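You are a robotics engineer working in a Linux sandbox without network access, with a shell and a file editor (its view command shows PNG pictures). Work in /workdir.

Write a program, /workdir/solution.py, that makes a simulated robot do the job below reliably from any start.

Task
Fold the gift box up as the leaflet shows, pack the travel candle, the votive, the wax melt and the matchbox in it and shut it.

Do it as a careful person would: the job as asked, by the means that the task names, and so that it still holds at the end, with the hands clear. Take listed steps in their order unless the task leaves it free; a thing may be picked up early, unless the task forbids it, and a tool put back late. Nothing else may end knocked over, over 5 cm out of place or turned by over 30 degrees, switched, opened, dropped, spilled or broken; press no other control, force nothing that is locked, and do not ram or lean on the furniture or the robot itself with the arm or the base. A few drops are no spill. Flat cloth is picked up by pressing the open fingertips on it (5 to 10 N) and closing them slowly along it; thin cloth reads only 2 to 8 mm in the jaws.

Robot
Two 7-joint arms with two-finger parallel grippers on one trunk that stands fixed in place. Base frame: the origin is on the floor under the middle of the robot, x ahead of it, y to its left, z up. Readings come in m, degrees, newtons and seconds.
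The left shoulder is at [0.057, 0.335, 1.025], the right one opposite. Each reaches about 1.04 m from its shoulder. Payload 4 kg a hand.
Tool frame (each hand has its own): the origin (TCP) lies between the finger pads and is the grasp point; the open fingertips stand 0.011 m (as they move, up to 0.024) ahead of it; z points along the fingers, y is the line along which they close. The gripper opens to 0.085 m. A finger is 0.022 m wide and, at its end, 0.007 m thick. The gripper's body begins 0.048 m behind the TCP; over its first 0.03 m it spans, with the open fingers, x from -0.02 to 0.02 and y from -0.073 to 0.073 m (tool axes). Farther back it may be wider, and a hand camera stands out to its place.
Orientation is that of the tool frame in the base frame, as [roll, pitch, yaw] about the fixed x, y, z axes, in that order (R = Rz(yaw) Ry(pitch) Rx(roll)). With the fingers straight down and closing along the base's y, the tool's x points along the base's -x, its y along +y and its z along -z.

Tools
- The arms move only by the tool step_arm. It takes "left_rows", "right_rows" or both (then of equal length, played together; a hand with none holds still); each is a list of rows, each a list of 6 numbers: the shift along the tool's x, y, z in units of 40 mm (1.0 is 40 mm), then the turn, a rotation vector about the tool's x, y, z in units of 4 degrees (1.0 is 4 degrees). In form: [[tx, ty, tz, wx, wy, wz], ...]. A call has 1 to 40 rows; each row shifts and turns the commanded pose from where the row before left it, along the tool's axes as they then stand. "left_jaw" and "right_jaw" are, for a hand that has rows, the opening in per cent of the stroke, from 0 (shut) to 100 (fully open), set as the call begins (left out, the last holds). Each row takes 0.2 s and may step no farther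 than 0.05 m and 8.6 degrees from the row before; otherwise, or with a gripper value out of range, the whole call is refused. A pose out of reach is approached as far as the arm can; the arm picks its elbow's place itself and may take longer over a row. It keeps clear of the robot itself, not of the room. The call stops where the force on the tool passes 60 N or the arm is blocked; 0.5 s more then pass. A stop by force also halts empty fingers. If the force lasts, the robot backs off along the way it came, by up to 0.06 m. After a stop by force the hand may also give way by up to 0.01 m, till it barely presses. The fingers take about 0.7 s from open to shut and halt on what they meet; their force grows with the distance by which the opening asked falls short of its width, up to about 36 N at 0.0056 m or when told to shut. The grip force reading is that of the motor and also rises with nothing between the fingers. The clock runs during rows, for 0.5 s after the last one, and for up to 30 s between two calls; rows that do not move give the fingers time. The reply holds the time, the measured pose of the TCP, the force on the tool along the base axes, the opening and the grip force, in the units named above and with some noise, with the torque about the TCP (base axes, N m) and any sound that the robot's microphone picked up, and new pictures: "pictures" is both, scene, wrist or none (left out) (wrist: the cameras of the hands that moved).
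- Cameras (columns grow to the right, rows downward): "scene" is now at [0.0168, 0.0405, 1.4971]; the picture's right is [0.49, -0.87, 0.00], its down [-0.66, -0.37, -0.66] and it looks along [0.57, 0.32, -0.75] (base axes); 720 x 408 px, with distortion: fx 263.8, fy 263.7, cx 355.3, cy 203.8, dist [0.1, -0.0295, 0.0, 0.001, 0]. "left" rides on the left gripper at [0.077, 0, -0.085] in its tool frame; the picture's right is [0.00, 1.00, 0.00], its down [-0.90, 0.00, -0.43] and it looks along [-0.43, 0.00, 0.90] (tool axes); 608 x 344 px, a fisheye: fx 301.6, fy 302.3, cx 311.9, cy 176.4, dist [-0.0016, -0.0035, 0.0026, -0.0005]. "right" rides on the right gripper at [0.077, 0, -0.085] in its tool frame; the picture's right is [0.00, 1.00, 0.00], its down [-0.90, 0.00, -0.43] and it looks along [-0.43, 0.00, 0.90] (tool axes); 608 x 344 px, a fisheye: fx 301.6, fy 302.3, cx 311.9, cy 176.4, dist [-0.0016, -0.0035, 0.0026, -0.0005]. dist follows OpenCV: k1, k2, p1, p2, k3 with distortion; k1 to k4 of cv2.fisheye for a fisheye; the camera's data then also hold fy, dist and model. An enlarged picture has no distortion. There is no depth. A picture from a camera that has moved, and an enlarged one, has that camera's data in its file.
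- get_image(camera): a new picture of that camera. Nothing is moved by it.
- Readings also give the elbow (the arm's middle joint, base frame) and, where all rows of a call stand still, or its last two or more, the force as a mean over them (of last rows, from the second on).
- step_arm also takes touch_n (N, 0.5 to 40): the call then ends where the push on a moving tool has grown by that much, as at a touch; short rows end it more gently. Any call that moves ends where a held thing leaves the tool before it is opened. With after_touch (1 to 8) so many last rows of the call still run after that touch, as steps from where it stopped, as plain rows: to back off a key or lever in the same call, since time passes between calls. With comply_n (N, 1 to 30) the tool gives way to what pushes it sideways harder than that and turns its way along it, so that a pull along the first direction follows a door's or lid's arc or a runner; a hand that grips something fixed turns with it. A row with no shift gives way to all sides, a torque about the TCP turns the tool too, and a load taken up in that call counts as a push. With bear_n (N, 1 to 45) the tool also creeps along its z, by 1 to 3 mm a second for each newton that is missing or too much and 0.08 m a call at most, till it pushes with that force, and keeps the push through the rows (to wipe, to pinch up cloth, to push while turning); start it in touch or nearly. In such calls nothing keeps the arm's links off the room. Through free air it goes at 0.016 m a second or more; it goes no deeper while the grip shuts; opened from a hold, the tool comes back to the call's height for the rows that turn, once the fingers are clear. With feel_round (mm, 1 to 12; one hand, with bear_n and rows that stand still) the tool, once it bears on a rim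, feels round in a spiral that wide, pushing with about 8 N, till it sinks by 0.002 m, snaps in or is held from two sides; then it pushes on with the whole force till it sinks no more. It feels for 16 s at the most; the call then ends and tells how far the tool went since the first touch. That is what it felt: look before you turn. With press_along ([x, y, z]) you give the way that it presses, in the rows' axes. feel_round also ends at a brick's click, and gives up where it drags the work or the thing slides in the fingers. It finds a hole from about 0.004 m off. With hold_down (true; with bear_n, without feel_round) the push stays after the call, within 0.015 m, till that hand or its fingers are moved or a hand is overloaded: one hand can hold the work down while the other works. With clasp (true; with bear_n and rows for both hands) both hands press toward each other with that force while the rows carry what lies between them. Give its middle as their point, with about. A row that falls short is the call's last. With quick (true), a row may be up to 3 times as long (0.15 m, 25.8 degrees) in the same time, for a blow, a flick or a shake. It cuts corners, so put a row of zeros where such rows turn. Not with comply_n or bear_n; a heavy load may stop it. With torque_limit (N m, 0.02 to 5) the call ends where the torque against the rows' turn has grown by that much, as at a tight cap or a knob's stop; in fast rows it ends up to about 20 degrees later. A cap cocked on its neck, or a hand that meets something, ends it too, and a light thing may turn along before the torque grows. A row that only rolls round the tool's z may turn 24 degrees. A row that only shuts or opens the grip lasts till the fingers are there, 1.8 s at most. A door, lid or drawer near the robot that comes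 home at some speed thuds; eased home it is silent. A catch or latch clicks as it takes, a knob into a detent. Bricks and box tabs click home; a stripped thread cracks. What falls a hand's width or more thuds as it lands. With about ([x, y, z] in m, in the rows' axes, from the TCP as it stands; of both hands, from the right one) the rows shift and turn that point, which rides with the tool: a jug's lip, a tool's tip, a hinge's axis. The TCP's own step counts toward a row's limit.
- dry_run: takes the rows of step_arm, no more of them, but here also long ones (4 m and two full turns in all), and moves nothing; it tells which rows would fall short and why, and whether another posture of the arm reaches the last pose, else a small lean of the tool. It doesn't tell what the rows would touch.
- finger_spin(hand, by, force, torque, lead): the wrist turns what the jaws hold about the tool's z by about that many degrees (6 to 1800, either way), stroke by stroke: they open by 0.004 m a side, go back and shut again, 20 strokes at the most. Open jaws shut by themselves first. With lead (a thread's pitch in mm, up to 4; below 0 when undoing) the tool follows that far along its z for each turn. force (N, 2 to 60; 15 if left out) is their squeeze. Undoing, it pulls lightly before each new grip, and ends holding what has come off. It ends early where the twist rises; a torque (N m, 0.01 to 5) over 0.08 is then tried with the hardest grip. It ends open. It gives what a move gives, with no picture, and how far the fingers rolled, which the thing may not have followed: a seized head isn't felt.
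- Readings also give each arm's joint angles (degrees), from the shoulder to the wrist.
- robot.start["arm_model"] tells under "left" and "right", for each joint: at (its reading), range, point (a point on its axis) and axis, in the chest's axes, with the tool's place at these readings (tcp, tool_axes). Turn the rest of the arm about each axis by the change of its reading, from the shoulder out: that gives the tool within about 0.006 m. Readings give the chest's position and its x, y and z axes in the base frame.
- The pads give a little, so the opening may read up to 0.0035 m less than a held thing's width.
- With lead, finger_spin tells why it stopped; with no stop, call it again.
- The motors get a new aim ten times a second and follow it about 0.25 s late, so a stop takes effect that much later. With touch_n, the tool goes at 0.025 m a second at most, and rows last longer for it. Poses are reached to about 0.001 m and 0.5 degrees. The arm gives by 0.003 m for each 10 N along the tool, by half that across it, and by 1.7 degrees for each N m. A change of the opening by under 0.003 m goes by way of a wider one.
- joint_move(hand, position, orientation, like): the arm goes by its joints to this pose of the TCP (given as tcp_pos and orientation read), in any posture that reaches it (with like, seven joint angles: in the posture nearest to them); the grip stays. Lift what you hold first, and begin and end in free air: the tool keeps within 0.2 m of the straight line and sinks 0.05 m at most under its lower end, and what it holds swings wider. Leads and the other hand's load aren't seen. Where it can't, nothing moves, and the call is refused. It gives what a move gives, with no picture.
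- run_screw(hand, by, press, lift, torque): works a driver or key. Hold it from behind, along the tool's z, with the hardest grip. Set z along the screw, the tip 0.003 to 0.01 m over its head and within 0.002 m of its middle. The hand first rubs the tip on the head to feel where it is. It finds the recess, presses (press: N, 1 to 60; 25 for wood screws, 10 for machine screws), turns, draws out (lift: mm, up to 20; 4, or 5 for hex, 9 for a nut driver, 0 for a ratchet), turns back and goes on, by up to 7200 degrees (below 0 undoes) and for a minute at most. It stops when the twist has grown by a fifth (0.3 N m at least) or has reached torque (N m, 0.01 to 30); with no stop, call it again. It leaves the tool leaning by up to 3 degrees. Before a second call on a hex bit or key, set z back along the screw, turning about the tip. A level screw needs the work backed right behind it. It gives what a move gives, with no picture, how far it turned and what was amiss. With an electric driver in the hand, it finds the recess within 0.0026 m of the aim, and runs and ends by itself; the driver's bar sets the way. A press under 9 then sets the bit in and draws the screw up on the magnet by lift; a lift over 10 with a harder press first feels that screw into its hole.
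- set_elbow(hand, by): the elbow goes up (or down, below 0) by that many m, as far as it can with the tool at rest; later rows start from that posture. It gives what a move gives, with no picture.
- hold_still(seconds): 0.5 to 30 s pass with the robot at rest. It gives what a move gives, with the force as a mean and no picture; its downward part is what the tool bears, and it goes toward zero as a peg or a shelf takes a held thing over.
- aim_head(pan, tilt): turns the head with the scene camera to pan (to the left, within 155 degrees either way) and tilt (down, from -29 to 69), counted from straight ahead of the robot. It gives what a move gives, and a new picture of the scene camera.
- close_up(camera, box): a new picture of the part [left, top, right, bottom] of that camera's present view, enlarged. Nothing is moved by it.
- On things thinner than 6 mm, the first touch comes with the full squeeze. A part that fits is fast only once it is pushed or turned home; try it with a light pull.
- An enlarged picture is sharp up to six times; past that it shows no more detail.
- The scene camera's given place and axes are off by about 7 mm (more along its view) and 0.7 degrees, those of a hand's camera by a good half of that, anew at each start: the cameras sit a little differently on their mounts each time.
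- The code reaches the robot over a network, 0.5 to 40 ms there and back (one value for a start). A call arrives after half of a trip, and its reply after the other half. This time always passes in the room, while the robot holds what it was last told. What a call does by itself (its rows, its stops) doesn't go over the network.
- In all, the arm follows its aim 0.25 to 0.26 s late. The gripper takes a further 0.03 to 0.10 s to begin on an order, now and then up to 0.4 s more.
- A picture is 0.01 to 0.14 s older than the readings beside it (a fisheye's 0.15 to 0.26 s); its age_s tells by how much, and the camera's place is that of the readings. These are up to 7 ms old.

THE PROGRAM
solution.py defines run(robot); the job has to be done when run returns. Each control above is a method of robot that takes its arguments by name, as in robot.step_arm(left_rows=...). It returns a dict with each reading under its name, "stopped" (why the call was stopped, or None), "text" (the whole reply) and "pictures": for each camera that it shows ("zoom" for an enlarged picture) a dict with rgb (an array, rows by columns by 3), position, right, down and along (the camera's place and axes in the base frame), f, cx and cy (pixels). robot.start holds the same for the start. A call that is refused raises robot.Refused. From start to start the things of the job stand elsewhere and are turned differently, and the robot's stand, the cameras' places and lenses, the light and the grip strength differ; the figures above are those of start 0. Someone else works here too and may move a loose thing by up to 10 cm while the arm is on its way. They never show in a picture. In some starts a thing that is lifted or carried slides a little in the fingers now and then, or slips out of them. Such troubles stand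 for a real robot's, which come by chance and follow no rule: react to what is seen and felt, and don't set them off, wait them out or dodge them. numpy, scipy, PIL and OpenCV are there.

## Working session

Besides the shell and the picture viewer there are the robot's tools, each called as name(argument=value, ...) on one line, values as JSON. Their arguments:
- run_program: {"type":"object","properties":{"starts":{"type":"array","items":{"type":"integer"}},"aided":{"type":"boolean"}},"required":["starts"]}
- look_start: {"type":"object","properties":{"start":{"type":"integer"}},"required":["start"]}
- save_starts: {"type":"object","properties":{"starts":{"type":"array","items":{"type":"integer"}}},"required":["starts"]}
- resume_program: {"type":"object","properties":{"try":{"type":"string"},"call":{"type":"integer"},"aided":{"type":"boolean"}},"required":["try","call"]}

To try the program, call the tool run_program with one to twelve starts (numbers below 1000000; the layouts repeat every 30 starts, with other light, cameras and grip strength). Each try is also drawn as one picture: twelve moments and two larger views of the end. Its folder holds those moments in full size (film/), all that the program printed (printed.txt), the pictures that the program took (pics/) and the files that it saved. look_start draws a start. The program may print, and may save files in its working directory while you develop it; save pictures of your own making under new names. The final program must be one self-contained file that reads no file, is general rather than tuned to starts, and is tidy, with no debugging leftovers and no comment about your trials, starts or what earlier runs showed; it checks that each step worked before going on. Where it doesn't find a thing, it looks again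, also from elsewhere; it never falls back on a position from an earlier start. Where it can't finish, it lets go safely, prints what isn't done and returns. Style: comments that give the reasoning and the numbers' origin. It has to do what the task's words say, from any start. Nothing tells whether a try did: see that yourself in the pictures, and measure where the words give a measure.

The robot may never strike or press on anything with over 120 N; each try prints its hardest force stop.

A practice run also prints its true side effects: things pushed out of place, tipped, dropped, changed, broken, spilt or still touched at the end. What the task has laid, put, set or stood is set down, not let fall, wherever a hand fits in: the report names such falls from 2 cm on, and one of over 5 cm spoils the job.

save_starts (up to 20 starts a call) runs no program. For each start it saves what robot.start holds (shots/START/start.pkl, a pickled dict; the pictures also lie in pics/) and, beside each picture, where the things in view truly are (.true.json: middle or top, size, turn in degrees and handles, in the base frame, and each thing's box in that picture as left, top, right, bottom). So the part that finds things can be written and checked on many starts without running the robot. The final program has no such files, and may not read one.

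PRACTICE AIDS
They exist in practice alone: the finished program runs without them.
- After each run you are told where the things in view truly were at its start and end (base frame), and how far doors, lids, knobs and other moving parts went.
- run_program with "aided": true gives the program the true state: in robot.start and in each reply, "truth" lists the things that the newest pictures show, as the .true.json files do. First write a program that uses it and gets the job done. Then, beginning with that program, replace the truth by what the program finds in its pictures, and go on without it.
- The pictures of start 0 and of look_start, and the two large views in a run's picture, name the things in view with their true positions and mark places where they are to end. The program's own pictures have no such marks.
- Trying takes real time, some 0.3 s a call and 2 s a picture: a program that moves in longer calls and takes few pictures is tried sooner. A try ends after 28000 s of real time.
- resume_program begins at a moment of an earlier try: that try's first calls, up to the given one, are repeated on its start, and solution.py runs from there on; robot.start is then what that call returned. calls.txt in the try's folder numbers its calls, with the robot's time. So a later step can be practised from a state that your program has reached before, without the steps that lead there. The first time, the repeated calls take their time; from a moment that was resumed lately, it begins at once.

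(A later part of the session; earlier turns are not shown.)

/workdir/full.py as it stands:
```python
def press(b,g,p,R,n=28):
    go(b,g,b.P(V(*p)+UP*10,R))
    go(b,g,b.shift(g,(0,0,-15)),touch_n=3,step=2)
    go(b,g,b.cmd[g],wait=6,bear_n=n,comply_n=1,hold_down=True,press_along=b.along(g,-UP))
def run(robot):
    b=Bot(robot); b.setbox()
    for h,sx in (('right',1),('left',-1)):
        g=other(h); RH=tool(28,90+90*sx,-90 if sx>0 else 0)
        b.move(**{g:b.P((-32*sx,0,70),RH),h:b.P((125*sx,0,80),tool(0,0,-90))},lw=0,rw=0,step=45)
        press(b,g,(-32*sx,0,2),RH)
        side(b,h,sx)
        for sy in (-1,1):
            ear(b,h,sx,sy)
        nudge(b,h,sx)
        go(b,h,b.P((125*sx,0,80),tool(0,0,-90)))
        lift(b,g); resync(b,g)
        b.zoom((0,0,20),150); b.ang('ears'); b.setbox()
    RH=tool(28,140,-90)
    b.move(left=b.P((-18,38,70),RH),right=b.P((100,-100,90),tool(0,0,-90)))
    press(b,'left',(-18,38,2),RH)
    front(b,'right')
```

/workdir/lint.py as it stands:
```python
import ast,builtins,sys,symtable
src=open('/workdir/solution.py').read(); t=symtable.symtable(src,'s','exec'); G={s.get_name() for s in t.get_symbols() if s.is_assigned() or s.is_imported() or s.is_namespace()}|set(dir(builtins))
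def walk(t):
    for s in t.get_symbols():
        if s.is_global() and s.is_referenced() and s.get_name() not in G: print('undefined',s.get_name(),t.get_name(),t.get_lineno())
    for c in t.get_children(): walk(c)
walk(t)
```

```bash
cd /workdir && cat src/90* dev.py x1.py; cat off.py; cat mont.py
```

```text
# ---------------------------------------------------------------------------------------------
# The job
# ---------------------------------------------------------------------------------------------

class Job:
    def __init__(self, robot):
        self.arms = Arms(robot)
        self.scene = Scene(robot, self.arms)
        self.handler, self.stager = Handler(self.scene), None
        # In the leaflet's order.
        self.folds = [side_crease(1), side_crease(-1), Ears(1), Ears(-1), Front(), Back(),
                      flap_crease(), wing_crease(1), wing_crease(-1), Shut()]

    def steps(self):
        return [self.find_things, self.prepare] + [self.fold_next] * (len(self.folds) - 1) + [self.pack_next] * len(SLOTS) + [self.fold_next]

    def left_to_do(self):
        folds = [fold.task for fold in self.folds]
        return folds[:-1] + [f"pack the {name}" for name in SLOTS if name not in self.scene.packed] + folds[-1:]

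    def find_things(self):
        """A first look and touch correct the scene camera; the second look then maps the table truly."""
        scene = self.scene
        scene.survey()
        scene.calibrate(min(HANDS, key=lambda hand: np.linalg.norm(scene.card.frame()[:3] - SHOULDER * MIRROR[hand])))
        scene.survey()
        self.stager = Stager(scene, self.handler)

    def prepare(self):
        self.choose_side()
        self.stager.stage(self.folds)
        self.scene.calibrate(other(self.scene.calibrated[0]))

    def choose_side(self):
        """Of a left and a right fold, the one that is in better reach comes first."""
        pair = self.folds[:2]
        if len({fold.task.replace("left", "right") for fold in pair}) == 1:
            self.folds[:2] = sorted(pair, key=lambda fold: -min(self.stager.margin(self.scene.card.frame(), fold), GOOD_MARGIN))

    def pack_next(self):
        if not self.scene.packed:
            self.stager.stage(self.folds)
        self.handler.pack(next(name for name in SLOTS if name not in self.scene.packed))

    def take_hold(self, fold):
        """Hold the card down for a fold, with the working hand over its start."""
        scene, arms = self.scene, self.arms
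        for _ in range(5):
            self.stager.stage(self.folds)
            planned = fold.frame(scene.card)
            _, hand, camera, hold = fold.plan(scene.planner(), planned)
            if hand is None:
                break
            holder, over = other(hand), np.r_[hold[:2], planned[2] + HOVER, hold[3:]]
            scene.planner(scene.card).travel({holder: over, hand: stances_placed(planned, fold.ways[camera][0])}, dict.fromkeys(HANDS, 0))
            scene.look([*HANDS, "scene"])
            frame = fold.frame(scene.card)
            if np.linalg.norm(frame[:2] - planned[:2]) > 12 or abs(wrap(frame[3] - planned[3])) > 6:
                continue
            hold = stances_placed(vec(*frame[:3], frame[3] - planned[3]), moved(hold, -planned[:3]))
            arms.go(holder, [moved(hold, UP * 45), moved(hold, UP * 10)], step=20)
            arms.touch(holder, -UP * 16)
            arms.bear(holder, -UP, fold.force, wait=6, hold_down=True, **({"comply_n": 1} if fold.force > 20 else {}))
            scene.look([hand])
            return Worker(scene, hand, fold.frame(scene.card), camera)
        raise Failed("the arms can't both reach the box")

    def fold_next(self):
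        self.choose_side()
        scene, arms, fold = self.scene, self.arms, self.folds[0]
        for _ in range(3):
            worker = self.take_hold(fold)
            fold.work(worker)
            worker.relax()
            holder = other(worker.hand)
            arms.lift(holder, max(scene.card["z"] + HOVER - arms.tip(holder)[2], 1))
            scene.card = scene.card.changed(fold.result)
            scene.look([*HANDS, "scene"], fold.result)
            if fold.done(scene.card):
                del self.folds[0]
                return
        raise Failed("it did not stay folded")

    def withdraw(self):
        """Set down whatever is held, let go and take both hands up."""
        arms = self.arms
        for hand in HANDS:
            try:
                arms.resync(hand)
                if arms.width(hand) > arms.opening[hand] + 2:
                    if arms.width(hand) > 25:
                        arms.touch(hand, -UP * 200)
                    arms.grip(hand, min(arms.width(hand) + 12, STROKE))
                if self.scene.card:
                    arms.lift(hand, max(self.scene.card["z"] + 130 - arms.tip(hand)[2], 1))
            except (Failed, arms.robot.Refused) as trouble:
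                print(f"The {hand} hand could not withdraw: {trouble}")


def run(robot):
    job = Job(robot)
    try:
        for step in job.steps():
            step()
    except (Failed, robot.Refused) as trouble:
        print(f"Stopped: {trouble}. Not done: {'; '.join(job.left_to_do())}.")
    job.withdraw()


import builtins, pickle, time, traceback, zlib, base64, os
np.set_printoptions(suppress=True, precision=1, linewidth=200)
def log(*a):
    with open('log.txt','a') as f: builtins.print(f'[{ROBOT.n} {ROBOT.time:.0f}s]' if ROBOT else '',*a,file=f)
ROBOT=None
TRUE_NAME={'front wall':'front','wall top':'top','inner wall':'inner','back wall':'back','lid flap':'flap','left lid wing':'left wing','right lid wing':'right wing'}
TRUTH={}
def note(r):
    tr=r.get('truth') or []
    if isinstance(tr,dict): tr=tr.get('things',tr)
    fresh={t['name']:t for t in tr}; TRUTH.update(fresh); return fresh
def true_values(T):
    v={TRUE_NAME.get(n[9:],n[9:]):t['now'] for n,t in T.items() if 'now' in t and n.startswith('gift box')}
    b=T.get('gift box')
    if b: v.update(x=b['centre'][0]*1000,y=b['centre'][1]*1000,z=740.,yaw=b['yaw'],base=-b['tilt'])
    return v
def abbr(n): return n if ' ' not in n else ''.join(w[0] for w in n.split()).upper()
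def short(v): return ' '.join(f"{abbr(n)}={a:.0f}" for n,a in v.items())
def versus(card):
    t=true_values(TRUTH); out=[]
    if 'x' in t: out.append(f"at {card.frame()} err {local(card.frame(),(t['x'],t['y'],740))} {wrap(t['yaw']-card['yaw']):.1f}")
    else: out.append(f"at {card.frame()}")
    out+=[f"{abbr(n)}={card[n]:.0f}"+(f"/{t[n]:.0f}" if n in t and abs(t[n]-card[n])>2.5 else '') for n in PANELS if abs(card[n])>2 or abs(t.get(n,0))>2]
    return ' '.join(out)
VIEWS=[]
def spy(robot):
    class R:
        def __getattr__(s,n):
            f=getattr(robot,n)
            if not callable(f) or n=='Refused': return f
            def call(**k):
                r=f(**k); s.n+=1; s.fresh=note(r) or s.fresh; s.time=r.get('time',s.time)
                for l in r['text'].split('\n'):
                    if l.startswith('heard') or 'out of reach' in l and n!='set_elbow': log('   ',l[:150])
                if n=='set_elbow': log('    elbow',k['hand'])
                if r.get('stopped') and 'changed' not in r['stopped']: log('    STOP',r['stopped'][:150])
                return r
            return call
    r=R(); r.n=0; r.fresh=note(robot.start); r.time=robot.start['time']; return r
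_view=Scene.view
def view(self,camera,picture=None):
    v=_view(self,camera,picture); P=dict(v.picture); P['rgb']=cv2.imencode('.png',np.asarray(P['rgb']))[1]
    VIEWS.append(dict(n=self.robot.n,cam=camera,pic=P,mount=v.mount,error=v.error.copy(),bulk=np.vstack([self.arms.spheres(h) for h in HANDS]),truth=dict(TRUTH),fresh=list(self.robot.fresh),card=self.card and dict(self.card.values)))
    return v
Scene.view=view
def hook(cls,name,after):
    f=getattr(cls,name)
    def g(self,*a,**k):
        t=time.process_time(); r=f(self,*a,**k); after(self,r,time.process_time()-t,*a,**k); return r
    setattr(cls,name,g)
def things_text(sc):
    return ' '.join(f"{abbr(n)}{(vec(*TRUTH[n]['centre'])*1000-t.foot)[:2] if n in TRUTH else t.foot[:2]}" for n,t in sc.things.items())
hook(Scene,'look',lambda s,r,t,cams,changed=():log(f"  look{len(cams)} {r:.2f} {t:.1f}s",versus(s.card)))
hook(Scene,'survey',lambda s,r,t:log(f"  survey {t:.1f}s",versus(s.card),things_text(s)))
hook(Scene,'calibrate',lambda s,r,t,h:log(f"  calib {r} {t:.1f}s",versus(s.card)))
hook(Stager,'working_place',lambda s,r,t,f:log(f"  stageplan {t:.1f}s goal",r,[round(s.margin(r,x)) for x in f]))
hook(Handler,'pick',lambda s,r,t,name,hand,*a:log(f"  pick {name} {hand}",r and (r[0].foot,name in TRUTH and (vec(*TRUTH[name]['centre'])*1000-r[0].foot)[:2],r[1][3:]),round(s.arms.width(hand),1)))
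hook(Handler,'set_down',lambda s,r,t,hand,thing,grasp,foot,turned:log(f"  set_down {thing.name} {foot} high {r}"))
hook(Handler,'find_again',lambda s,r,t,name,hand:log(f"  find_again {name}",things_text(s.scene)))
hook(Job,'take_hold',lambda s,r,t,fold:log(f"  hold {t:.1f}s worker {r.hand} cam {r.camera} margin {LAST[0]:.0f} holder",local(r.frame,s.arms.tip(other(r.hand))),s.arms.stance(other(r.hand))[3:],s.arms.force(other(r.hand))))
LAST=[0]
hook(Fold,'plan',lambda s,r,t,*a:LAST.__setitem__(0,r[0]))
def state(job):
    sc=job.scene; w=sc.wide; g=dict(sc.ground.__dict__); g.pop('view'); grid=g.pop('grid')
    return zlib.compress(pickle.dumps(dict(errors=sc.errors,card=sc.card.values,folds=[f.task for f in job.folds],calibrated=sc.calibrated,opening=job.arms.opening,ground=g,reading={k:v for k,v in job.arms.reading.items() if k not in ("pictures","truth")},
        things={n:(t.foot,t.heading) for n,t in sc.things.items()},packed={n:(t.foot,t.heading) for n,t in sc.packed.items()},
        wide={**w.picture,'rgb':cv2.imencode('.jpg',np.asarray(w.picture['rgb']))[1]})))
def restore(job,blob):
    d=pickle.loads(zlib.decompress(blob)); sc=job.scene
    sc.errors=d['errors']; sc.card=Card(d['card']); sc.errors={k:v[:6] for k,v in sc.errors.items()}; sc.calibrated=d.get('calibrated',[]); by={f.task:f for f in job.folds}; job.folds=[by[t] for t in d.get('folds',by)]; job.arms.opening=d['opening']; job.arms.resync(*HANDS)
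    sc.things={n:Thing(n,*v) for n,v in d['things'].items()}; sc.packed={n:Thing(n,*v) for n,v in d['packed'].items()}
    sc.wide=View({**d['wide'],'rgb':cv2.imdecode(d['wide']['rgb'],1)},'scene',np.eye(3),sc.errors['scene'],np.zeros((0,4)))
    g=sc.ground=TableMap.__new__(TableMap); g.__dict__.update(d['ground']); g.view=sc.wide; g.grid=plane_grid(vec(500,-100,g.level),900,5.)
    job.stager=Stager(sc,job.handler)
RESUME=None; UNTIL=99; EXPERIMENT=None
def run(robot):
    global ROBOT
    robot=ROBOT=spy(robot); job=Job(robot); first=0; steps=job.steps()
    if RESUME: first,robot.n,blob=RESUME; restore(job,base64.b64decode(blob))
    try:
        if EXPERIMENT: EXPERIMENT(job)
        else:
          for k,step in list(enumerate(steps))[first:UNTIL]:
            log('STEP',k,step.__name__,job.left_to_do()[0]); step()
            open(f'ck_{k+1:02d}_{robot.n}.bin','wb').write(state(job))
          log('ALL DONE')
    except Exception as e:
        log('FAILED',repr(e)[:150],' < '.join(f'{f.name}:{f.lineno}' for f in traceback.extract_tb(e.__traceback__)[::-1] if f.name!='g'))
        if job.stager: open(f'ck_99_{robot.n}.bin','wb').write(state(job))
    pickle.dump(VIEWS,open('views.pkl','wb'))
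    if not EXPERIMENT: job.withdraw()
def EXPERIMENT(job):
    sc,arms=job.scene,job.arms; h='left'; arms.opening[h]=STROKE
    def st(tag):
        sc.view('scene'); t=true_values(TRUTH); F=vec(t['x'],t['y'],740,t['yaw'])
        log(tag,'F',arms.force(h),'M',arms.reading[h+'_moment'],'w',round(arms.width(h),1),'tip in box',local(F,arms.tip(h)),'rel yaw',round(wrap(arms.stance(h)[5]-F[3]),1),'q',vec(*arms.reading[h+'_joint angles']))
    st('start'); arms.shift(h,-UP*58,step=20); arms.touch(h,-UP*22); arms.bear(h,-UP,10,wait=4); st('borne')
    arms.shift(h,vec(-50,0,0),step=16,bear_n=10); st('moved -x')
    arms.shift(h,vec(-20,20,0),step=16,bear_n=10); st('moved')
    def spin(by,r,n,F):
        p=arms.stance(h); k=np.arange(1,n+1)
        way=[moved(p,r*(toward(60*i)-toward(0)))+(0,0,0,0,0,by*i/n) for i in k]
        arms.go(h,way,bear_n=F); st(f'spin {by} r{r} n{n} F{F}')
    spin(-30,0,6,10); spin(30,12,6,10); spin(-30,12,12,10); spin(30,12,6,5); spin(-30,0,6,5); spin(30,20,6,10); spin(-30,12,6,18)
    arms.lift(h)
import sys,glob,pickle,zlib,time,os
os.chdir('/tmp')
exec(''.join(open(f).read()+'\n' for f in sorted(glob.glob('/workdir/src/*.py')))+open('/workdir/dev.py').read())
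log=print
def load(r,k):
    f=glob.glob(f'/workdir/runs/{r}*/ck_{k:02d}_*.bin')[0]; blob=open(f,'rb').read()
    class R: pass
    rb=R(); rb.start=pickle.loads(zlib.decompress(blob)).get('reading') or pickle.load(open('/workdir/shots/12/start.pkl','rb'))
    job=Job(rb); restore(job,blob); return job
def topmap(job,frames=(),extra=None):
    sc=job.scene; g=sc.ground; im=np.zeros(g.room.shape+(3,),'uint8'); im[g.room>0]=90; im[g.room>22]=130
    k=3; im=cv2.resize(im,None,fx=k,fy=k,interpolation=cv2.INTER_NEAREST)
    def dots(p,c):
        for q in ((p[:,:2]-g.grid[0,0,:2])/5*k).astype(int): cv2.circle(im,(int(q[1]),int(q[0])),1,c,-1)
    dots(g.points,(200,0,0)); dots(sc.card.points(),(255,150,150))
    for t in sc.things.values(): dots(t.points(),(255,255,0))
    for f in frames: dots(placed(f,FLAT_OUTLINE),(0,255,0))
    if extra is not None: dots(extra,(0,200,255))
    return im[::-1,::-1][100:900]
def loadviews(r):
    V=pickle.load(open(glob.glob(f'/workdir/runs/{r}*/views.pkl')[0],'rb'))
    return V
def mk(d): return View({**d['pic'],'rgb':cv2.imdecode(d['pic']['rgb'],1)},d['cam'],d['mount'],d['error'].copy(),d['bulk'])
def overlay(v,card):
    im=np.array(v.picture['rgb']).copy(); im[v.hidden]=im[v.hidden]//2+np.array([0,0,80],'uint8')
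    e=v.pink^ndimage.binary_erosion(v.pink); im[e]=(0,255,0)
    m,px=v.drawn(card); ch=v.outline_points(card)
    for p,c in zip(px,ch): cv2.circle(im,(int(round(p[0])),int(round(p[1]))),1 if c else 0,(255,255,0) if c else (0,0,255),-1)
    return im
def sheet(ims,cols,w=600):
    ims=[cv2.resize(i,(w,int(w*.567)),interpolation=cv2.INTER_AREA) for i in ims]
    while len(ims)%cols: ims.append(ims[0]*0)
    cv2.imwrite('/workdir/pics/m.png',np.vstack([np.hstack(ims[i:i+cols]) for i in range(0,len(ims),cols)])[...,::-1])
import sys,glob,os
from PIL import Image, ImageDraw
# usage: mont.py run pattern cols width [first last]
run=max(glob.glob('/workdir/runs/*'),key=os.path.getmtime) if sys.argv[1]=='l' else sorted(glob.glob('/workdir/runs/*_start'+sys.argv[1]))[-1]
pats=sys.argv[2].split(','); cols=int(sys.argv[3]); w=int(sys.argv[4])
fs=sorted(f for p in pats for f in glob.glob(run+'/pics/*'+p+'.png') if not os.path.basename(f).startswith('000'))
if len(sys.argv)>5:
    fs=[f for f in fs if int(sys.argv[5])<=int(os.path.basename(f).split('_')[0])<=int(sys.argv[6])]
h=int(w*0.57); W=Image.new('RGB',(w*cols,h*((len(fs)+cols-1)//cols)))
for i,f in enumerate(fs):
    m=Image.open(f).convert('RGB'); m.thumbnail((w,h),Image.LANCZOS) if m.width>w else None
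    if m.width<w*0.9 and m.height<h*0.9: k=min(w/m.width,h/m.height); m=m.resize((int(m.width*k),int(m.height*k)),Image.LANCZOS)
    ImageDraw.Draw(m).text((4,4),os.path.basename(f)[:-4],fill='yellow'); W.paste(m,(w*(i%cols),h*(i//cols)))
W.save('/workdir/pics/m.png'); print(run,len(fs))
```

```bash
cd /workdir && ./B until=15 && python3 lint.py
```

```text
(no output)
```

run_program(starts=[60,62,66], aided=true)

```text
start 60: the program ran to its end; ended at 40 s after 18 calls; force stops 0; side effects: none; picture: runs/047_start60/film.png
truly, at the start (base frame, m): gift box middle [0.604, 0.075, 0.741], turned -58.0 degrees; travel candle middle [0.481, 0.241, 0.753], turned 29.0 degrees; gift box inside top [0.606, 0.075, 0.743], turned -58.0 degrees; votive middle [0.729, -0.093, 0.754], turned 173.0 degrees; wax melt middle [0.65, 0.29, 0.749], turned 33.0 degrees; matchbox middle [0.821, 0.021, 0.748], turned 115.0 degrees; gift box right front ear middle [0.582, -0.044, 0.741], turned to 0.0 degrees (shut 90.0, open 0.0); gift box inner wall middle [0.5, 0.009, 0.741], turned to 0.0 degrees (shut 90.0, open 0.0); gift box wall top middle [0.517, 0.02, 0.741], turned to 0.0 degrees (shut 90.0, open 0.0); gift box front wall middle [0.535, 0.031, 0.741], turned to -0.0 degrees (shut 90.0, open 0.0); gift box left back ear middle [0.626, 0.193, 0.741], turned to 0.0 degrees (shut 90.0, open 0.0); gift box right side middle [0.651, -0.001, 0.741], turned to 0.0 degrees (shut 90.0, open 0.0); gift box left side middle [0.557, 0.15, 0.741], turned to 0.0 degrees (shut 90.0, open 0.0); leaflet middle [0.802, 0.427, 0.873], turned -47.0 degrees; gift box left lid wing middle [0.698, 0.227, 0.741], turned to 0.0 degrees (shut 90.0, open 0.0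); gift box left front ear middle [0.488, 0.106, 0.741], turned to 0.0 degrees (shut 90.0, open 0.0)
truly, at the end (base frame, m): gift box middle [0.604, 0.075, 0.741], turned -58.0 degrees; travel candle middle [0.481, 0.241, 0.753], turned 29.0 degrees; gift box inside top [0.606, 0.075, 0.743], turned -58.0 degrees; votive middle [0.729, -0.093, 0.754], turned 173.0 degrees; wax melt middle [0.65, 0.29, 0.749], turned 33.0 degrees; matchbox middle [0.821, 0.021, 0.748], turned 115.0 degrees; gift box front wall middle [0.535, 0.031, 0.742], turned to 0.0 degrees (shut 90.0, open 0.0); gift box left side middle [0.557, 0.15, 0.741], turned to 0.0 degrees (shut 90.0, open 0.0); gift box left front ear middle [0.488, 0.106, 0.742], turned to 0.0 degrees (shut 90.0, open 0.0); gift box wall top middle [0.517, 0.02, 0.742], turned to -0.0 degrees (shut 90.0, open 0.0); gift box inner wall middle [0.5, 0.009, 0.742], turned to -0.0 degrees (shut 90.0, open 0.0); gift box back wall middle [0.674, 0.118, 0.741], turned to 0.0 degrees (shut 90.0, open 0.0); gift box right side middle [0.651, -0.001, 0.741], turned to 0.0 degrees (shut 90.0, open 0.0); gift box left back ear middle [0.626, 0.193, 0.742], turned to 0.0 degrees (shut 90.0, open 0.0); gift box right front ear middle [0.582, -0.044, 0.742], turned to 0.0 degrees (shut 90.0, open 0.0); gift box right back ear middle [0.72, 0.042, 0.741], turned to 0.0 degrees (shut 90.0, open 0.0)
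truly, parts that move: gift box right front ear turns from 90 (shut) to 0 (open) degrees: 0 at the start, 0 to 0 on the way, 0 at the end; gift box inner wall turns from 90 (shut) to 0 (open) degrees: 0 at the start, 0 to 0 on the way, -0 at the end; gift box wall top turns from 90 (shut) to 0 (open) degrees: 0 at the start, 0 to 0 on the way, -0 at the end; gift box front wall turns from 90 (shut) to 0 (open) degrees: -0 at the start, -0 to -0 on the way, 0 at the end; gift box left back ear turns from 90 (shut) to 0 (open) degrees: 0 at the start, 0 to 0 on the way, 0 at the end; gift box right side turns from 90 (shut) to 0 (open) degrees: 0 at the start, 0 to 0 on the way, 0 at the end; gift box left side turns from 90 (shut) to 0 (open) degrees: 0 at the start, 0 to 0 on the way, 0 at the end; gift box left lid wing turns from 90 (shut) to 0 (open) degrees: 0 at the start, 0 to 0 on the way, 0 at the end

start 62: the program ran to its end; ended at 273 s after 170 calls; force stops 0; side effects: none; picture: runs/047_start62/film.png
truly, at the start (base frame, m): gift box middle [0.598, -0.002, 0.741], turned -43.0 degrees; travel candle middle [0.401, 0.251, 0.753], turned -48.0 degrees; gift box inside top [0.599, -0.001, 0.743], turned -43.0 degrees; votive middle [0.68, -0.153, 0.754], turned -150.0 degrees; wax melt middle [0.523, 0.163, 0.749], turned 76.0 degrees; matchbox middle [0.749, -0.27, 0.748], turned -72.0 degrees; gift box inner wall middle [0.514, -0.092, 0.741], turned to 0.0 degrees (shut 90.0, open 0.0); gift box wall top middle [0.528, -0.077, 0.741], turned to 0.0 degrees (shut 90.0, open 0.0); gift box right front ear middle [0.607, -0.123, 0.741], turned to 0.0 degrees (shut 90.0, open 0.0); gift box front wall middle [0.542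, -0.062, 0.741], turned to -0.0 degrees (shut 90.0, open 0.0); gift box left front ear middle [0.477, -0.001, 0.741], turned to 0.0 degrees (shut 90.0, open 0.0); gift box right side middle [0.663, -0.063, 0.741], turned to 0.0 degrees (shut 90.0, open 0.0); gift box left back ear middle [0.589, 0.117, 0.741], turned to 0.0 degrees (shut 90.0, open 0.0); gift box left side middle [0.533, 0.059, 0.741], turned to 0.0 degrees (shut 90.0, open 0.0); gift box left lid wing middle [0.65, 0.169, 0.741], turned to 0.0 degrees (shut 90.0, open 0.0); gift box back wall middle [0.654, 0.057, 0.741], turned to -0.0 degrees (shut 90.0, open 0.0)
truly, at the end (base frame, m): gift box middle [0.588, -0.007, 0.742], turned -46.0 degrees; travel candle middle [0.394, 0.273, 0.753], turned -48.0 degrees; gift box inside top [0.589, -0.006, 0.743], turned -46.0 degrees; votive middle [0.62, -0.206, 0.754], turned -149.0 degrees; wax melt middle [0.616, 0.241, 0.749], turned 76.0 degrees; matchbox middle [0.749, -0.27, 0.748], turned -72.0 degrees; gift box right side middle [0.641, -0.062, 0.759], turned to 75.2 degrees (shut 90.0, open 0.0); gift box right front ear middle [0.582, -0.119, 0.758], turned to -0.7 degrees (shut 90.0, open 0.0); gift box right back ear middle [0.699, -0.005, 0.758], turned to -0.7 degrees (shut 90.0, open 0.0); gift box left front ear middle [0.506, -0.013, 0.761], turned to 83.5 degrees (shut 90.0, open 0.0); gift box left back ear middle [0.595, 0.074, 0.761], turned to 87.2 degrees (shut 90.0, open 0.0); gift box left side middle [0.536, 0.046, 0.759], turned to 82.6 degrees (shut 90.0, open 0.0); gift box front wall middle [0.529, -0.064, 0.742], turned to 0.0 degrees (shut 90.0, open 0.0); gift box back wall middle [0.646, 0.05, 0.742], turned to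 -0.0 degrees (shut 90.0, open 0.0); gift box left lid wing middle [0.647, 0.162, 0.742], turned to -0.0 degrees (shut 90.0, open 0.0); gift box wall top middle [0.514, -0.079, 0.742], turned to -0.0 degrees (shut 90.0, open 0.0)
truly, parts that move: gift box inner wall turns from 90 (shut) to 0 (open) degrees: 0 at the start, 0 to 0 on the way, -0 at the end; gift box wall top turns from 90 (shut) to 0 (open) degrees: 0 at the start, 0 to 0 on the way, -0 at the end; gift box right front ear turns from 90 (shut) to 0 (open) degrees: 0 at the start, -11.1 to 0 on the way, -0.7 at the end; gift box front wall turns from 90 (shut) to 0 (open) degrees: -0 at the start, -0 to -0 on the way, 0 at the end; gift box left front ear turns from 90 (shut) to 0 (open) degrees: 0 at the start, -41.3 to 164.6 on the way, 83.5 at the end; gift box right side turns from 90 (shut) to 0 (open) degrees: 0 at the start, 0 to 139.9 on the way, 75.2 at the end; gift box left back ear turns from 90 (shut) to 0 (open) degrees: 0 at the start, -41.3 to 164.3 on the way, 87.2 at the end; gift box left side turns from 90 (shut) to 0 (open) degrees: 0 at the start, 0 to 150.3 on the way, 82.6 at the end

start 66: the program ran to its end; ended at 32 s after 17 calls; force stops 0; side effects: none; picture: runs/047_start66/film.png
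truly, at the start (base frame, m): gift box middle [0.545, 0.231, 0.741], turned 154.0 degrees; travel candle middle [0.359, 0.25, 0.753], turned 127.0 degrees; gift box inside top [0.544, 0.229, 0.743], turned 154.0 degrees; votive middle [0.624, -0.061, 0.754], turned -67.0 degrees; wax melt middle [0.39, 0.173, 0.749], turned 44.0 degrees; matchbox middle [0.815, -0.077, 0.748], turned -156.0 degrees; gift box right front ear middle [0.502, 0.343, 0.741], turned to 0.0 degrees (shut 90.0, open 0.0); gift box wall top middle [0.591, 0.323, 0.741], turned to 0.0 degrees (shut 90.0, open 0.0); gift box inner wall middle [0.6, 0.341, 0.741], turned to 0.0 degrees (shut 90.0, open 0.0); gift box front wall middle [0.581, 0.304, 0.741], turned to -0.0 degrees (shut 90.0, open 0.0); gift box right side middle [0.465, 0.27, 0.741], turned to 0.0 degrees (shut 90.0, open 0.0); gift box right back ear middle [0.43, 0.197, 0.741], turned to 0.0 degrees (shut 90.0, open 0.0); gift box left front ear middle [0.661, 0.265, 0.741], turned to 0.0 degrees (shut 90.0, open 0.0); gift box back wall middle [0.509, 0.157, 0.741], turned to -0.0 degrees (shut 90.0, open 0.0); gift box left side middle [0.625, 0.191, 0.741], turned to 0.0 degrees (shut 90.0, open 0.0); leaflet middle [0.816, 0.386, 0.873], turned -50.0 degrees
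truly, at the end (base frame, m): gift box middle [0.545, 0.231, 0.741], turned 154.0 degrees; travel candle middle [0.359, 0.25, 0.753], turned 127.0 degrees; gift box inside top [0.545, 0.229, 0.743], turned 154.0 degrees; votive middle [0.624, -0.061, 0.754], turned -67.0 degrees; wax melt middle [0.39, 0.173, 0.749], turned 44.0 degrees; matchbox middle [0.815, -0.077, 0.748], turned -156.0 degrees; gift box front wall middle [0.582, 0.304, 0.742], turned to 0.0 degrees (shut 90.0, open 0.0); gift box left side middle [0.625, 0.191, 0.742], turned to 0.0 degrees (shut 90.0, open 0.0); gift box left front ear middle [0.661, 0.265, 0.742], turned to 0.0 degrees (shut 90.0, open 0.0); gift box wall top middle [0.591, 0.323, 0.742], turned to -0.0 degrees (shut 90.0, open 0.0); gift box inner wall middle [0.6, 0.341, 0.742], turned to -0.0 degrees (shut 90.0, open 0.0); gift box back wall middle [0.509, 0.157, 0.741], turned to 0.0 degrees (shut 90.0, open 0.0); gift box right side middle [0.465, 0.27, 0.741], turned to 0.0 degrees (shut 90.0, open 0.0); gift box left back ear middle [0.589, 0.119, 0.742], turned to 0.0 degrees (shut 90.0, open 0.0); gift box right front ear middle [0.502, 0.343, 0.742], turned to 0.0 degrees (shut 90.0, open 0.0); gift box right back ear middle [0.43, 0.197, 0.742], turned to 0.0 degrees (shut 90.0, open 0.0)
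truly, parts that move: gift box right front ear turns from 90 (shut) to 0 (open) degrees: 0 at the start, 0 to 0 on the way, 0 at the end; gift box wall top turns from 90 (shut) to 0 (open) degrees: 0 at the start, 0 to 0 on the way, -0 at the end; gift box inner wall turns from 90 (shut) to 0 (open) degrees: 0 at the start, 0 to 0 on the way, -0 at the end; gift box front wall turns from 90 (shut) to 0 (open) degrees: -0 at the start, -0 to -0 on the way, 0 at the end; gift box right side turns from 90 (shut) to 0 (open) degrees: 0 at the start, 0 to 0 on the way, 0 at the end; gift box right back ear turns from 90 (shut) to 0 (open) degrees: 0 at the start, 0 to 0 on the way, 0 at the end; gift box left front ear turns from 90 (shut) to 0 (open) degrees: 0 at the start, 0 to 0 on the way, 0 at the end; gift box back wall turns from 90 (shut) to 0 (open) degrees: -0 at the start, -0 to -0 on the way, 0 at the end
```

```bash
cd /workdir; for s in 60 62 66; do ./L $s; done
```

```text
/workdir/runs/047_start60
[0 0s] STEP 0 find_things fold up the right side
[4 11s] survey 0.8s at [614.6 67.6 749.5 301.3] err [-11.8 -5.2 -9.5] 0.7 TC[-12.2 6.5] matchbox[-9.1 9.9] votive[-9 7.7] WM[-13.6 9.5]
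[16 37s] FAILED Failed('found no free way for the arms' travel:881 < park:842 < calibrate:1334 < find_things:1795 < run:1963
/workdir/runs/047_start62
[0 0s] STEP 0 find_things fold up the right side
[4 11s] survey 0.7s at [599.8 1.1 737.4 317] err [0.8 -3.5 2.6] -0.0 TC[-3.7 0.1] matchbox[0.1 -6.7] votive[-0.9 -4.8] WM[-3.9 -1]
[9 24s] elbow left
[19 39s] calib None 1.1s at [597.9 -0.7 739.7 317] err [0.9 -0.8 0.3] 0.0
[22 43s] survey 0.8s at [598.8 0.4 739.7 317.1] err [1.1 -2.3 0.3] -0.1 TC[-2.5 0.7] matchbox[1 -5.9] votive[-0 -4.2] WM[-2.9 -0.3]
[22 43s] STEP 1 prepare fold up the right side
[33 68s] calib None 1.0s at [599.2 -3.1 739.7 316.9] err [-1.6 -0 0.3] 0.1
[33 68s] STEP 2 fold_next fold up the right side
[37 74s] look3 0.74 0.4s at [599.5 -3.3 739.7 316.7] err [-2 -0 0.3] 0.3
[41 80s] look1 0.96 0.1s at [599.9 -4.4 739.7 316.8] err [-3 0.5 0.3] 0.2
[41 80s] hold 0.7s worker right cam 0.0 margin 16 holder [-22.9 -5.2 7.4] [-3.1 27.9 76.9] [-3.5 1.7 21.1]
[54 100s] look3 0.88 0.3s at [596 -1.3 739.7 316.2] err [-1.6 0.2 0.3] -0.2 RS=75
[54 100s] STEP 3 fold_next fold up the left side
[56 107s] elbow right
[59 107s] look3 0.83 0.3s at [595.5 -0.7 739.7 316.2] err [-0.8 0.1 0.3] -0.2 RS=73
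[63 113s] look1 0.94 0.1s at [593.8 1.7 739.7 316.4] err [2 -0.3 0.3] -0.4 RS=73
[63 113s] hold 1.1s worker left cam 0.0 margin 12 holder [27.9 -16.7 8.5] [-8.5 -34.8 -73.8] [-2.8 -2 21.2]
[76 133s] look3 0.86 0.5s at [594.7 -4 739.7 314.7] err [-0.5 -0.5 0.3] 0.3 LS=70/76 LFE=0/-7 LBE=0/-7 RS=73
[80 135s] look3 0.87 0.5s at [594.8 -4.4 739.7 314.6] err [-0.8 -0.3 0.3] 0.4 LS=70/76 LFE=0/-7 LBE=0/-7 RS=72/75
[84 141s] look1 0.93 0.1s at [593.2 -1.8 739.7 314.9] err [2.1 -1 0.3] 0.1 LS=74 LFE=0/-7 LBE=0/-7 RS=72/75
[84 141s] hold 1.5s worker left cam 0.0 margin 12 holder [29.1 -16.2 8.3] [-9.6 -35 -75.2] [-2.8 -1.8 21]
[92 153s] look3 0.85 0.6s at [592.4 -5.9 739.7 314.4] err [-0.9 -1 0.3] -0.4 LS=78/83 LFE=0/-18 LBE=0/-18 RS=73/75
[92 153s] STEP 4 fold_next turn in the right ears
[96 158s] look3 0.89 0.5s at [591.6 -5.7 739.7 314.3] err [-0.3 -0.6 0.3] -0.3 LS=70/83 LFE=0/-18 LBE=0/-18 RS=72/75
[100 164s] look1 0.90 0.1s at [591 -2.7 739.7 314.6] err [3 -0.2 0.3] -0.6 LS=73/83 LFE=0/-18 LBE=0/-18 RS=73/75
[100 164s] hold 0.8s worker left cam -90 margin 16 holder [25.2 -1 8.7] [25.3 -25.4 -45.5] [-3 -2 20.8]
[113 184s] look3 0.89 0.5s at [590.9 -5.9 739.7 314.4] err [-0.5 -0.7 0.3] -0.4 LS=68/81 LFE=86/84 LBE=92/87 RS=73/75
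[117 186s] look3 0.91 0.4s at [590.7 -5.9 739.7 314.3] err [-0.4 -0.6 0.3] -0.3 LS=69/81 LFE=87/84 LBE=91/87 RS=72/75
[121 192s] look1 1.00 0.1s at [589.2 -3.2 739.7 314.5] err [3.2 -0.7 0.3] -0.5 LS=73/81 LFE=87/84 LBE=91/87 RS=73
[121 192s] hold 0.7s worker left cam -90 margin 16 holder [27.3 0.3 8.8] [25 -25.5 -45.9] [-2.9 -2.2 20.9]
[128 198s] look3 0.87 0.5s at [589.7 -6.6 739.7 314.3] err [-0.2 -0.7 0.3] -0.3 LS=68/82 LFE=87/84 LBE=93/87 RS=73/75
[132 201s] look3 0.93 0.4s at [589.2 -6.7 739.7 314.3] err [0.1 -0.4 0.3] -0.3 LS=69/82 LFE=87/84 LBE=92/87 RS=73/75
[136 206s] look1 1.00 0.1s at [588.6 -4.6 739.7 314.3] err [1.3 -0.7 0.3] -0.3 LS=72/82 LFE=87/84 LBE=92/87 RS=73
[136 206s] hold 0.6s worker left cam -90 margin 16 holder [25.4 1.3 9] [25.4 -25.9 -45.4] [-2.8 -2.5 20.7]
[143 212s] look3 0.89 0.5s at [588.9 -7.4 739.7 314.3] err [-0.9 -0.3 0.3] -0.3 LS=87/83 LFE=80/84 LBE=89 RS=73
[143 212s] STEP 5 fold_next turn in the right ears
[143 212s] stageplan 19.1s goal [500 100 739.7 210] [16, 14, 16, 16, 16, 16, 16]
[145 237s] elbow left
[151 244s] pick travel candle left ([401 , 252.5, 739.7], [-1 , 1.5], [10.6, 10.6, -135] 48.0
[156 252s] set_down travel candle [395 275 739.7] high 0.0
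[163 261s] pick wax melt left ([525.1, 165.6, 739.7], [-3.1, -0.6], [0, 0, -135] 46.0
[168 269s] set_down wax melt [620 245 739.7] high 0.0
[168 269s] FAILED Failed('found no free way for the arms' travel:881 < slide:1730 < stage:1767 < take_hold:1819 < fold_next:1842 < run:1963
/workdir/runs/047_start66
[0 0s] STEP 0 find_things fold up the right side
[3 4s] survey 0.8s at [552.1 236.5 748.2 153.4] err [3.9 8.1 -8.2] 0.6 TC[-7.9 -4.9] matchbox[-5 -6.4] votive[-5.4 -6.6] WM[-8.3 -5.1]
[15 29s] FAILED Failed('found no free way for the arms' travel:881 < park:842 < calibrate:1334 < find_things:1795 < run:1963
```

```bash
cd /workdir && cat lib.py | head -150; grep -n "def \|side" full.py | head -60
```

```text
import numpy as np
from scipy.spatial.transform import Rotation as Rot
np.set_printoptions(suppress=True, precision=1, linewidth=200)
import builtins
def print(*a):
    with open('log.txt','a') as f: builtins.print(*a,file=f)
def rx(a): return Rot.from_euler('x',a,degrees=True).as_matrix()
def ry(a): return Rot.from_euler('y',a,degrees=True).as_matrix()
def rz(a): return Rot.from_euler('z',a,degrees=True).as_matrix()
def V(*a): return np.array(a,float)
def unit(v): v=np.array(v,float); return v/np.linalg.norm(v)
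def tipz(w):
    y=37-(85.4-w)/2
    return 11+np.sqrt(57.5**2-y*y)-44
def frame(z,y):
    z=unit(z); y=np.array(y,float); y=unit(y-z*(y@z)); return np.column_stack([np.cross(y,z),y,z])
def framex(z,x):
    z=unit(z); x=np.array(x,float); x=unit(x-z*(x@z)); return np.column_stack([x,np.cross(z,x),z])
class Bot:
    """all in mm"""
    def __init__(s,robot):
        s.robot=robot; s.r=robot.start; s.cmd={h:s.meas(h) for h in ('left','right')}
        s.w={h:s.r[h+'_gripper_width']*1000 for h in s.cmd}
        s.T={}; s.fresh={}; s.take(s.r); s.n=0
        s.scene=(s.r.get('pictures') or {}).get('scene')
        if s.scene is None or 'gift box' not in s.T: s.scene=s.look()['pictures']['scene']
    def take(s,r):
        tr=r.get('truth')
        if tr:
            if isinstance(tr,dict): tr=tr.get('things',tr)
            s.fresh={t['name']:t for t in tr}
            s.T.update(s.fresh)
    def setbox(s):
        b=s.T['gift box']; s.o=V(b['centre'][0]*1000,b['centre'][1]*1000,740); s.B=rz(b['yaw'])
    def meas(s,h):
        return np.array(s.r[h+'_tcp_pos'],float)*1000, Rot.from_euler('xyz',s.r[h+'_orientation'],degrees=True).as_matrix()
    def sync(s,h): s.cmd[h]=s.meas(h)
    def P(s,p,R,w=0,off=(0,0,0)):
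        """tool pose from the fingertip point p and axes R in box frame"""
        Rw=s.B@R
        return s.o+s.B@V(*p)-Rw@(V(0,0,tipz(w))+V(*off)),Rw
    def tip(s,h):
        p,R=s.meas(h); return s.B.T@(p+R[:,2]*tipz(s.r[h+'_gripper_width']*1000)-s.o)
    def force(s,h): return s.B.T@V(*s.r.get(h+'_mean force',s.r[h+'_wrist_force']))
    def move(s,left=None,right=None,lw=None,rw=None,step=30,rstep=7,wait=0,**kw):
        ways={h:(w if isinstance(w,list) else [w]) for h,w in (('left',left),('right',right)) if w is not None}
        m=max(len(w) for w in ways.values())
        rows={h:[] for h in ways}; cur={h:s.cmd[h] for h in ways}; track={h:[] for h in ways}
        for i in range(m):
            tg={h:w[min(i,len(w)-1)] for h,w in ways.items()}
            n=1
            for h in ways:
                n=max(n,int(np.ceil(np.linalg.norm(tg[h][0]-cur[h][0])/step-1e-6)),int(np.ceil(np.degrees(Rot.from_matrix(cur[h][1].T@tg[h][1]).magnitude())/rstep-1e-6)))
            for h in ways:
                p,R=cur[h]; rv=Rot.from_matrix(R.T@tg[h][1]).as_rotvec(); d=(tg[h][0]-p)/n
                for k in range(n):
                    rows[h].append([float(x) for x in list(R.T@d/40)+list(np.degrees(rv)/n/4)])
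                    R=R@Rot.from_rotvec(rv/n).as_matrix(); p=p+d; track[h].append((p,R))
                cur[h]=tg[h]
        for h in ways: rows[h]+=[[0.]*6]*wait; track[h]+=[cur[h]]*wait
        N=len(rows[h]); pics=kw.pop('pictures','none')
        for a in range(0,N,40):
            args=dict(kw); args['pictures']=pics if a+40>=N else 'none'
            for h in ways: args[h+'_rows']=rows[h][a:a+40]
            for h,w in (('left',lw),('right',rw)):
                if w is not None: args[h+'_jaw']=float(np.clip(w/0.85,0,100)); s.w[h]=w
            s.r=s.robot.step_arm(**args); s.n+=1; s.take(s.r)
            short='out of reach' in s.r['text']
            if s.r['stopped'] or short:
                print('  STOP',(s.r['stopped'] or '')[:70],[l for l in s.r['text'].split('\n') if 'reach' in l])
                for h in ways:
                    pm,Rm=s.meas(h); pts=[s.cmd[h]]+track[h][a:a+40]; best=None
                    for (p0,R0),(p1,R1) in zip(pts,pts[1:]):
                        d=p1-p0; t=np.clip((pm-p0)@d/max(d@d,1e-9),0,1); q=p0+t*d
                        Rq=R0@Rot.from_rotvec(t*Rot.from_matrix(R0.T@R1).as_rotvec()).as_matrix()
                        e=np.linalg.norm(q-pm)+50*Rot.from_matrix(Rq.T@Rm).magnitude()
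                        if best is None or e<best[0]: best=(e,q,Rq)
                    s.cmd[h]=(best[1],best[2]) if best[0]<4 else (pm,Rm)
                break
            if 'bear_n' in kw:
                for h in ways:
                    p,R=track[h][min(a+40,N)-1]; d=R@unit(kw.get('press_along',[0,0,1]))
                    s.cmd[h]=(p+d*((s.meas(h)[0]-p)@d),R)
                continue
            for h in ways: s.cmd[h]=track[h][min(a+40,N)-1]
        for l in s.r['text'].split('\n'):
            if 'sound' in l or 'heard' in l or 'click' in l: print('  SOUND',l)
        return s.r
    def settle(s,*hs):
        tg={h:s.cmd[h] for h in hs}
        for h in hs: s.sync(h)
        s.move(**tg)
    def look(s,cam='scene'):
        r=s.robot.get_image(camera=cam); s.n+=1; s.take(r); return r
    def zoom(s,c=(0,0,20),half=150,cam='scene'):
        P=s.scene; d=(s.o+s.B@V(*c))/1000-P['position']
        z=d@P['along']; u=P['cx']+P['f']*(d@P['right'])/z; v=P['cy']+P['f']*(d@P['down'])/z; k=P['f']*half/1000/z
        r=s.robot.close_up(camera='scene',box=[int(u-k),int(v-k*.6),int(u+k),int(v+k*.6)]); s.n+=1; s.take(r); return r
    def ang(s,tag=''):
        b=s.fresh.get('gift box')
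        t=' '.join(f"{''.join(w[0] for w in n[9:].split()).upper()}={v['now']:.0f}" for n,v in sorted(s.fresh.items()) if 'now' in v)
        if b: t+=f" | box {s.B.T@(V(*b['centre'])*1000-s.o)} yaw {b['yaw']} tilt {b['tilt']}"
        print(f'[{s.n}]',tag,t)
    def st(s,tag=''):
        print(f'[{s.n}]',tag,'L',s.tip('left'),s.force('left'),'R',s.tip('right'),s.force('right'))
    def along(s,h,d): return [float(x) for x in s.cmd[h][1].T@s.B@unit(d)]
    def shift(s,h,d): return (s.cmd[h][0]+s.B@V(*d),s.cmd[h][1])
    def hold(s,h,n=15,d=(0,0,-1),reach=15):
        s.move(**{h:s.shift(h,V(*d)*reach)},touch_n=3,step=2)
        s.move(**{h:s.cmd[h]},wait=6,bear_n=n,hold_down=True,press_along=s.along(h,d))
def tool(tilt,lean,cam):
    """tool leaning by tilt from the vertical toward azimuth lean (body side), camera side toward azimuth cam"""
    t,l,c=np.radians([tilt,lean,cam])
    ax=V(-np.sin(l),np.cos(l),0)
    return Rot.from_rotvec(ax*t).as_matrix()@framex([0,0,-1],[np.cos(c),np.sin(c),0])

UP=V(0,0,1)
def az(d): return np.degrees(np.arctan2(d[1],d[0]))
def other(h): return 'left' if h=='right' else 'right'
def go(b,h,way,w=None,**kw):
    if w is not None: kw[h[0]+'w']=w
    return b.move(**{h:way},**kw)
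def lift(b,h,dz=70):
    go(b,h,b.shift(h,(0,0,dz)),step=15)
def catch(b,h,H,o,L,R,F=10,top=65,ht=7):
    """H hinge point, o outward; leaves the flap at about top degrees"""
    go(b,h,[b.P(H+o*(L+ht+5)+UP*50,R),b.P(H+o*(L+ht+5)+UP*6,R)],w=0,wait=1)
    go(b,h,b.shift(h,(0,0,-12)),touch_n=3,step=2)
    go(b,h,b.shift(h,-o*5),bear_n=2,press_along=b.along(h,-UP),step=1,wait=1)
    go(b,h,b.cmd[h],bear_n=F,press_along=b.along(h,-o),wait=6); b.st('push')
    p0=b.cmd[h]
    way=[(p0[0]+b.B@(-o*(L*(1-np.cos(t))+1)+UP*L*np.sin(t)),p0[1]) for t in np.radians(np.arange(5,top+1,5))]
    go(b,h,way); b.st('up')
def side(b,h,sx):
    o=V(sx,0,0); H=V(sx*71.5,0,0); R=tool(0,0,-90)
    def T(x,z): return b.P((sx*x,0,z),R)
    catch(b,h,H,o,35,R,top=55)
    go(b,h,[T(85.5,24),T(62,20),T(53,13),T(50,-3)],step=5,wait=3); b.st('over')
    go(b,h,[T(50,12),T(62,28),T(80,40),T(100,44)],step=10); resync(b,h)

def resync(b,h):
    e=b.B.T@(b.meas(h)[0]-b.cmd[h][0]); print('   resync',h,e)
    b.cmd[h]=(b.meas(h)[0],b.cmd[h][1])
def ear(b,h,sx,sy):
    R=tool(0,0,-90)
    def P(x,y,z): return b.P((sx*x,sy*y,z),R)
    go(b,h,[P(115,56,46),P(115,58,8)],step=25)
    way=[P(74-r*np.sin(a),60.7+r*np.cos(a),z) for a,r,z in zip(np.radians([-68,-48,-30,-14,0,11,22,35,50,68,86,104,122,138]),[39,36,35.5,35.5,35.5,36,36.5,37,37,37,37,37,37,37,37],[7,7,7,7,7,7,7,7,8,9,10,10,10,10,10])]
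    go(b,h,way,step=14); b.st('swept')
    go(b,h,[P(38,38,14),P(30,45,48)],step=20)
1:def press(b,g,p,R,n=28):
5:def run(robot):
11:        side(b,h,sx)
```

View /workdir/runs/047_start62/film.png

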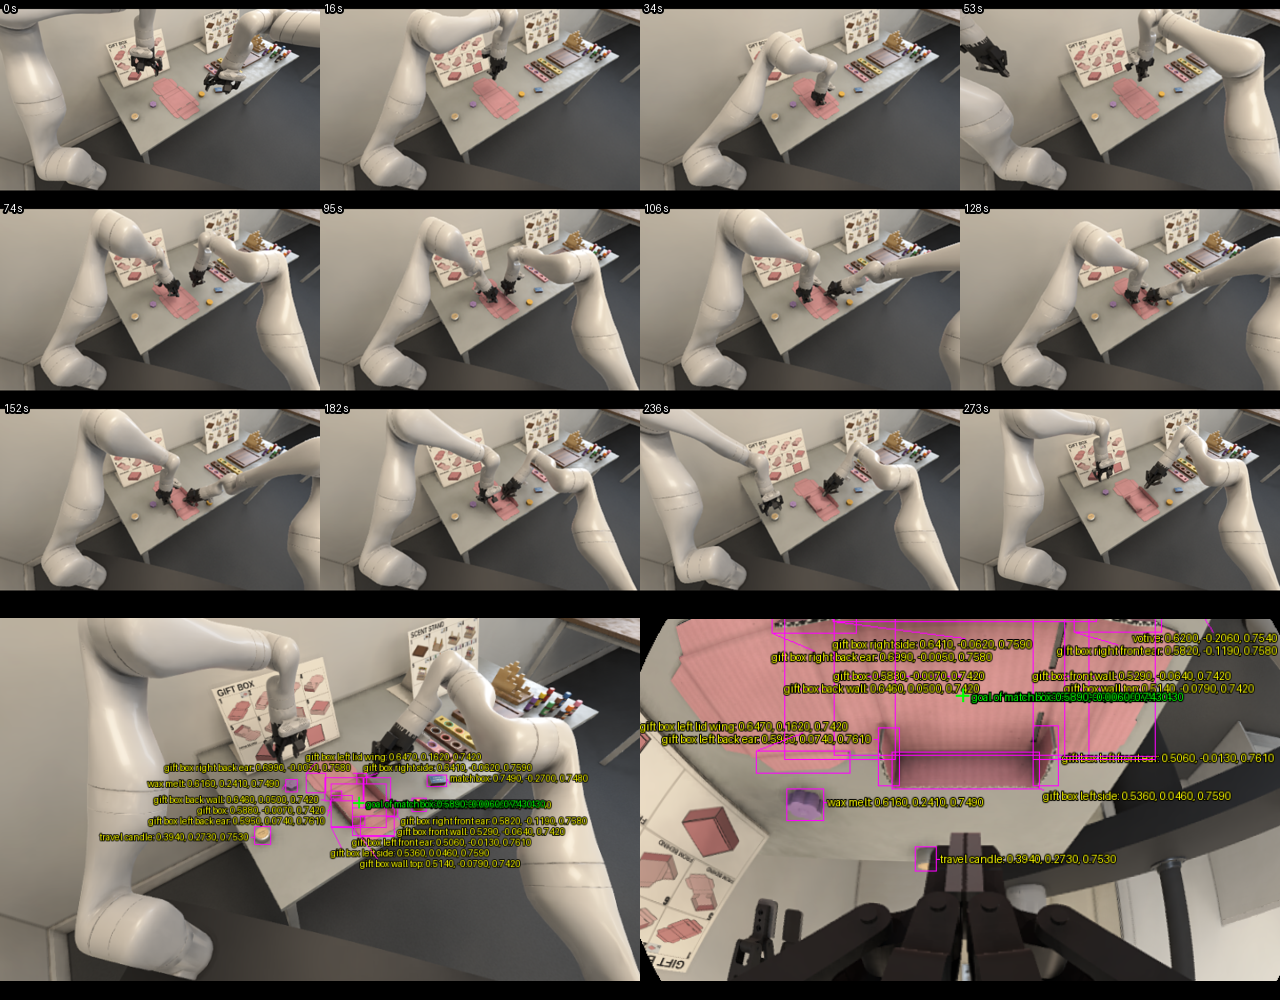

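```bash
cd /workdir && cat full.py; ls runs | tr '\n' ' '; grep -l "over" runs/*/log.txt | tail -8
```

```text
def press(b,g,p,R,n=28):
    go(b,g,b.P(V(*p)+UP*10,R))
    go(b,g,b.shift(g,(0,0,-15)),touch_n=3,step=2)
    go(b,g,b.cmd[g],wait=6,bear_n=n,comply_n=1,hold_down=True,press_along=b.along(g,-UP))
def run(robot):
    b=Bot(robot); b.setbox()
    for h,sx in (('right',1),('left',-1)):
        g=other(h); RH=tool(28,90+90*sx,-90 if sx>0 else 0)
        b.move(**{g:b.P((-32*sx,0,70),RH),h:b.P((125*sx,0,80),tool(0,0,-90))},lw=0,rw=0,step=45)
        press(b,g,(-32*sx,0,2),RH)
        side(b,h,sx)
        for sy in (-1,1):
            ear(b,h,sx,sy)
        nudge(b,h,sx)
        go(b,h,b.P((125*sx,0,80),tool(0,0,-90)))
        lift(b,g); resync(b,g)
        b.zoom((0,0,20),150); b.ang('ears'); b.setbox()
    RH=tool(28,140,-90)
    b.move(left=b.P((-18,38,70),RH),right=b.P((100,-100,90),tool(0,0,-90)))
    press(b,'left',(-18,38,2),RH)
    front(b,'right')
003_start3 004_start3 005_start1 006_start1 007_start1 008_start1 009_start1 010_start1 011_start1 011_start28 012_start28 013_start1 013_start28 014_start1 015_start1 016_start1 017_start1 018_start1 019_start1 020_start1 021_start1 022_start1 023_start1 024_start1 025_start1 026_start1 027_start1 028_start1 029_start1 030_start1 031_start1 032_start1 033_start1 034_start1 035_start1 036_start1 037_start1 038_start1 039_start0 039_start12 039_start20 039_start34 039_start57 039_start9 040_start1 041_start1 042_start1 043_start60 043_start62 043_start67 043_start72 044_start60 044_start62 044_start72 045_start60 045_start62 045_start72 046_start60 047_start60 047_start62 047_start66 runs/023_start1/log.txt
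runs/024_start1/log.txt
runs/025_start1/log.txt
runs/028_start1/log.txt
runs/031_start1/log.txt
runs/032_start1/log.txt
runs/034_start1/log.txt
runs/038_start1/log.txt
```

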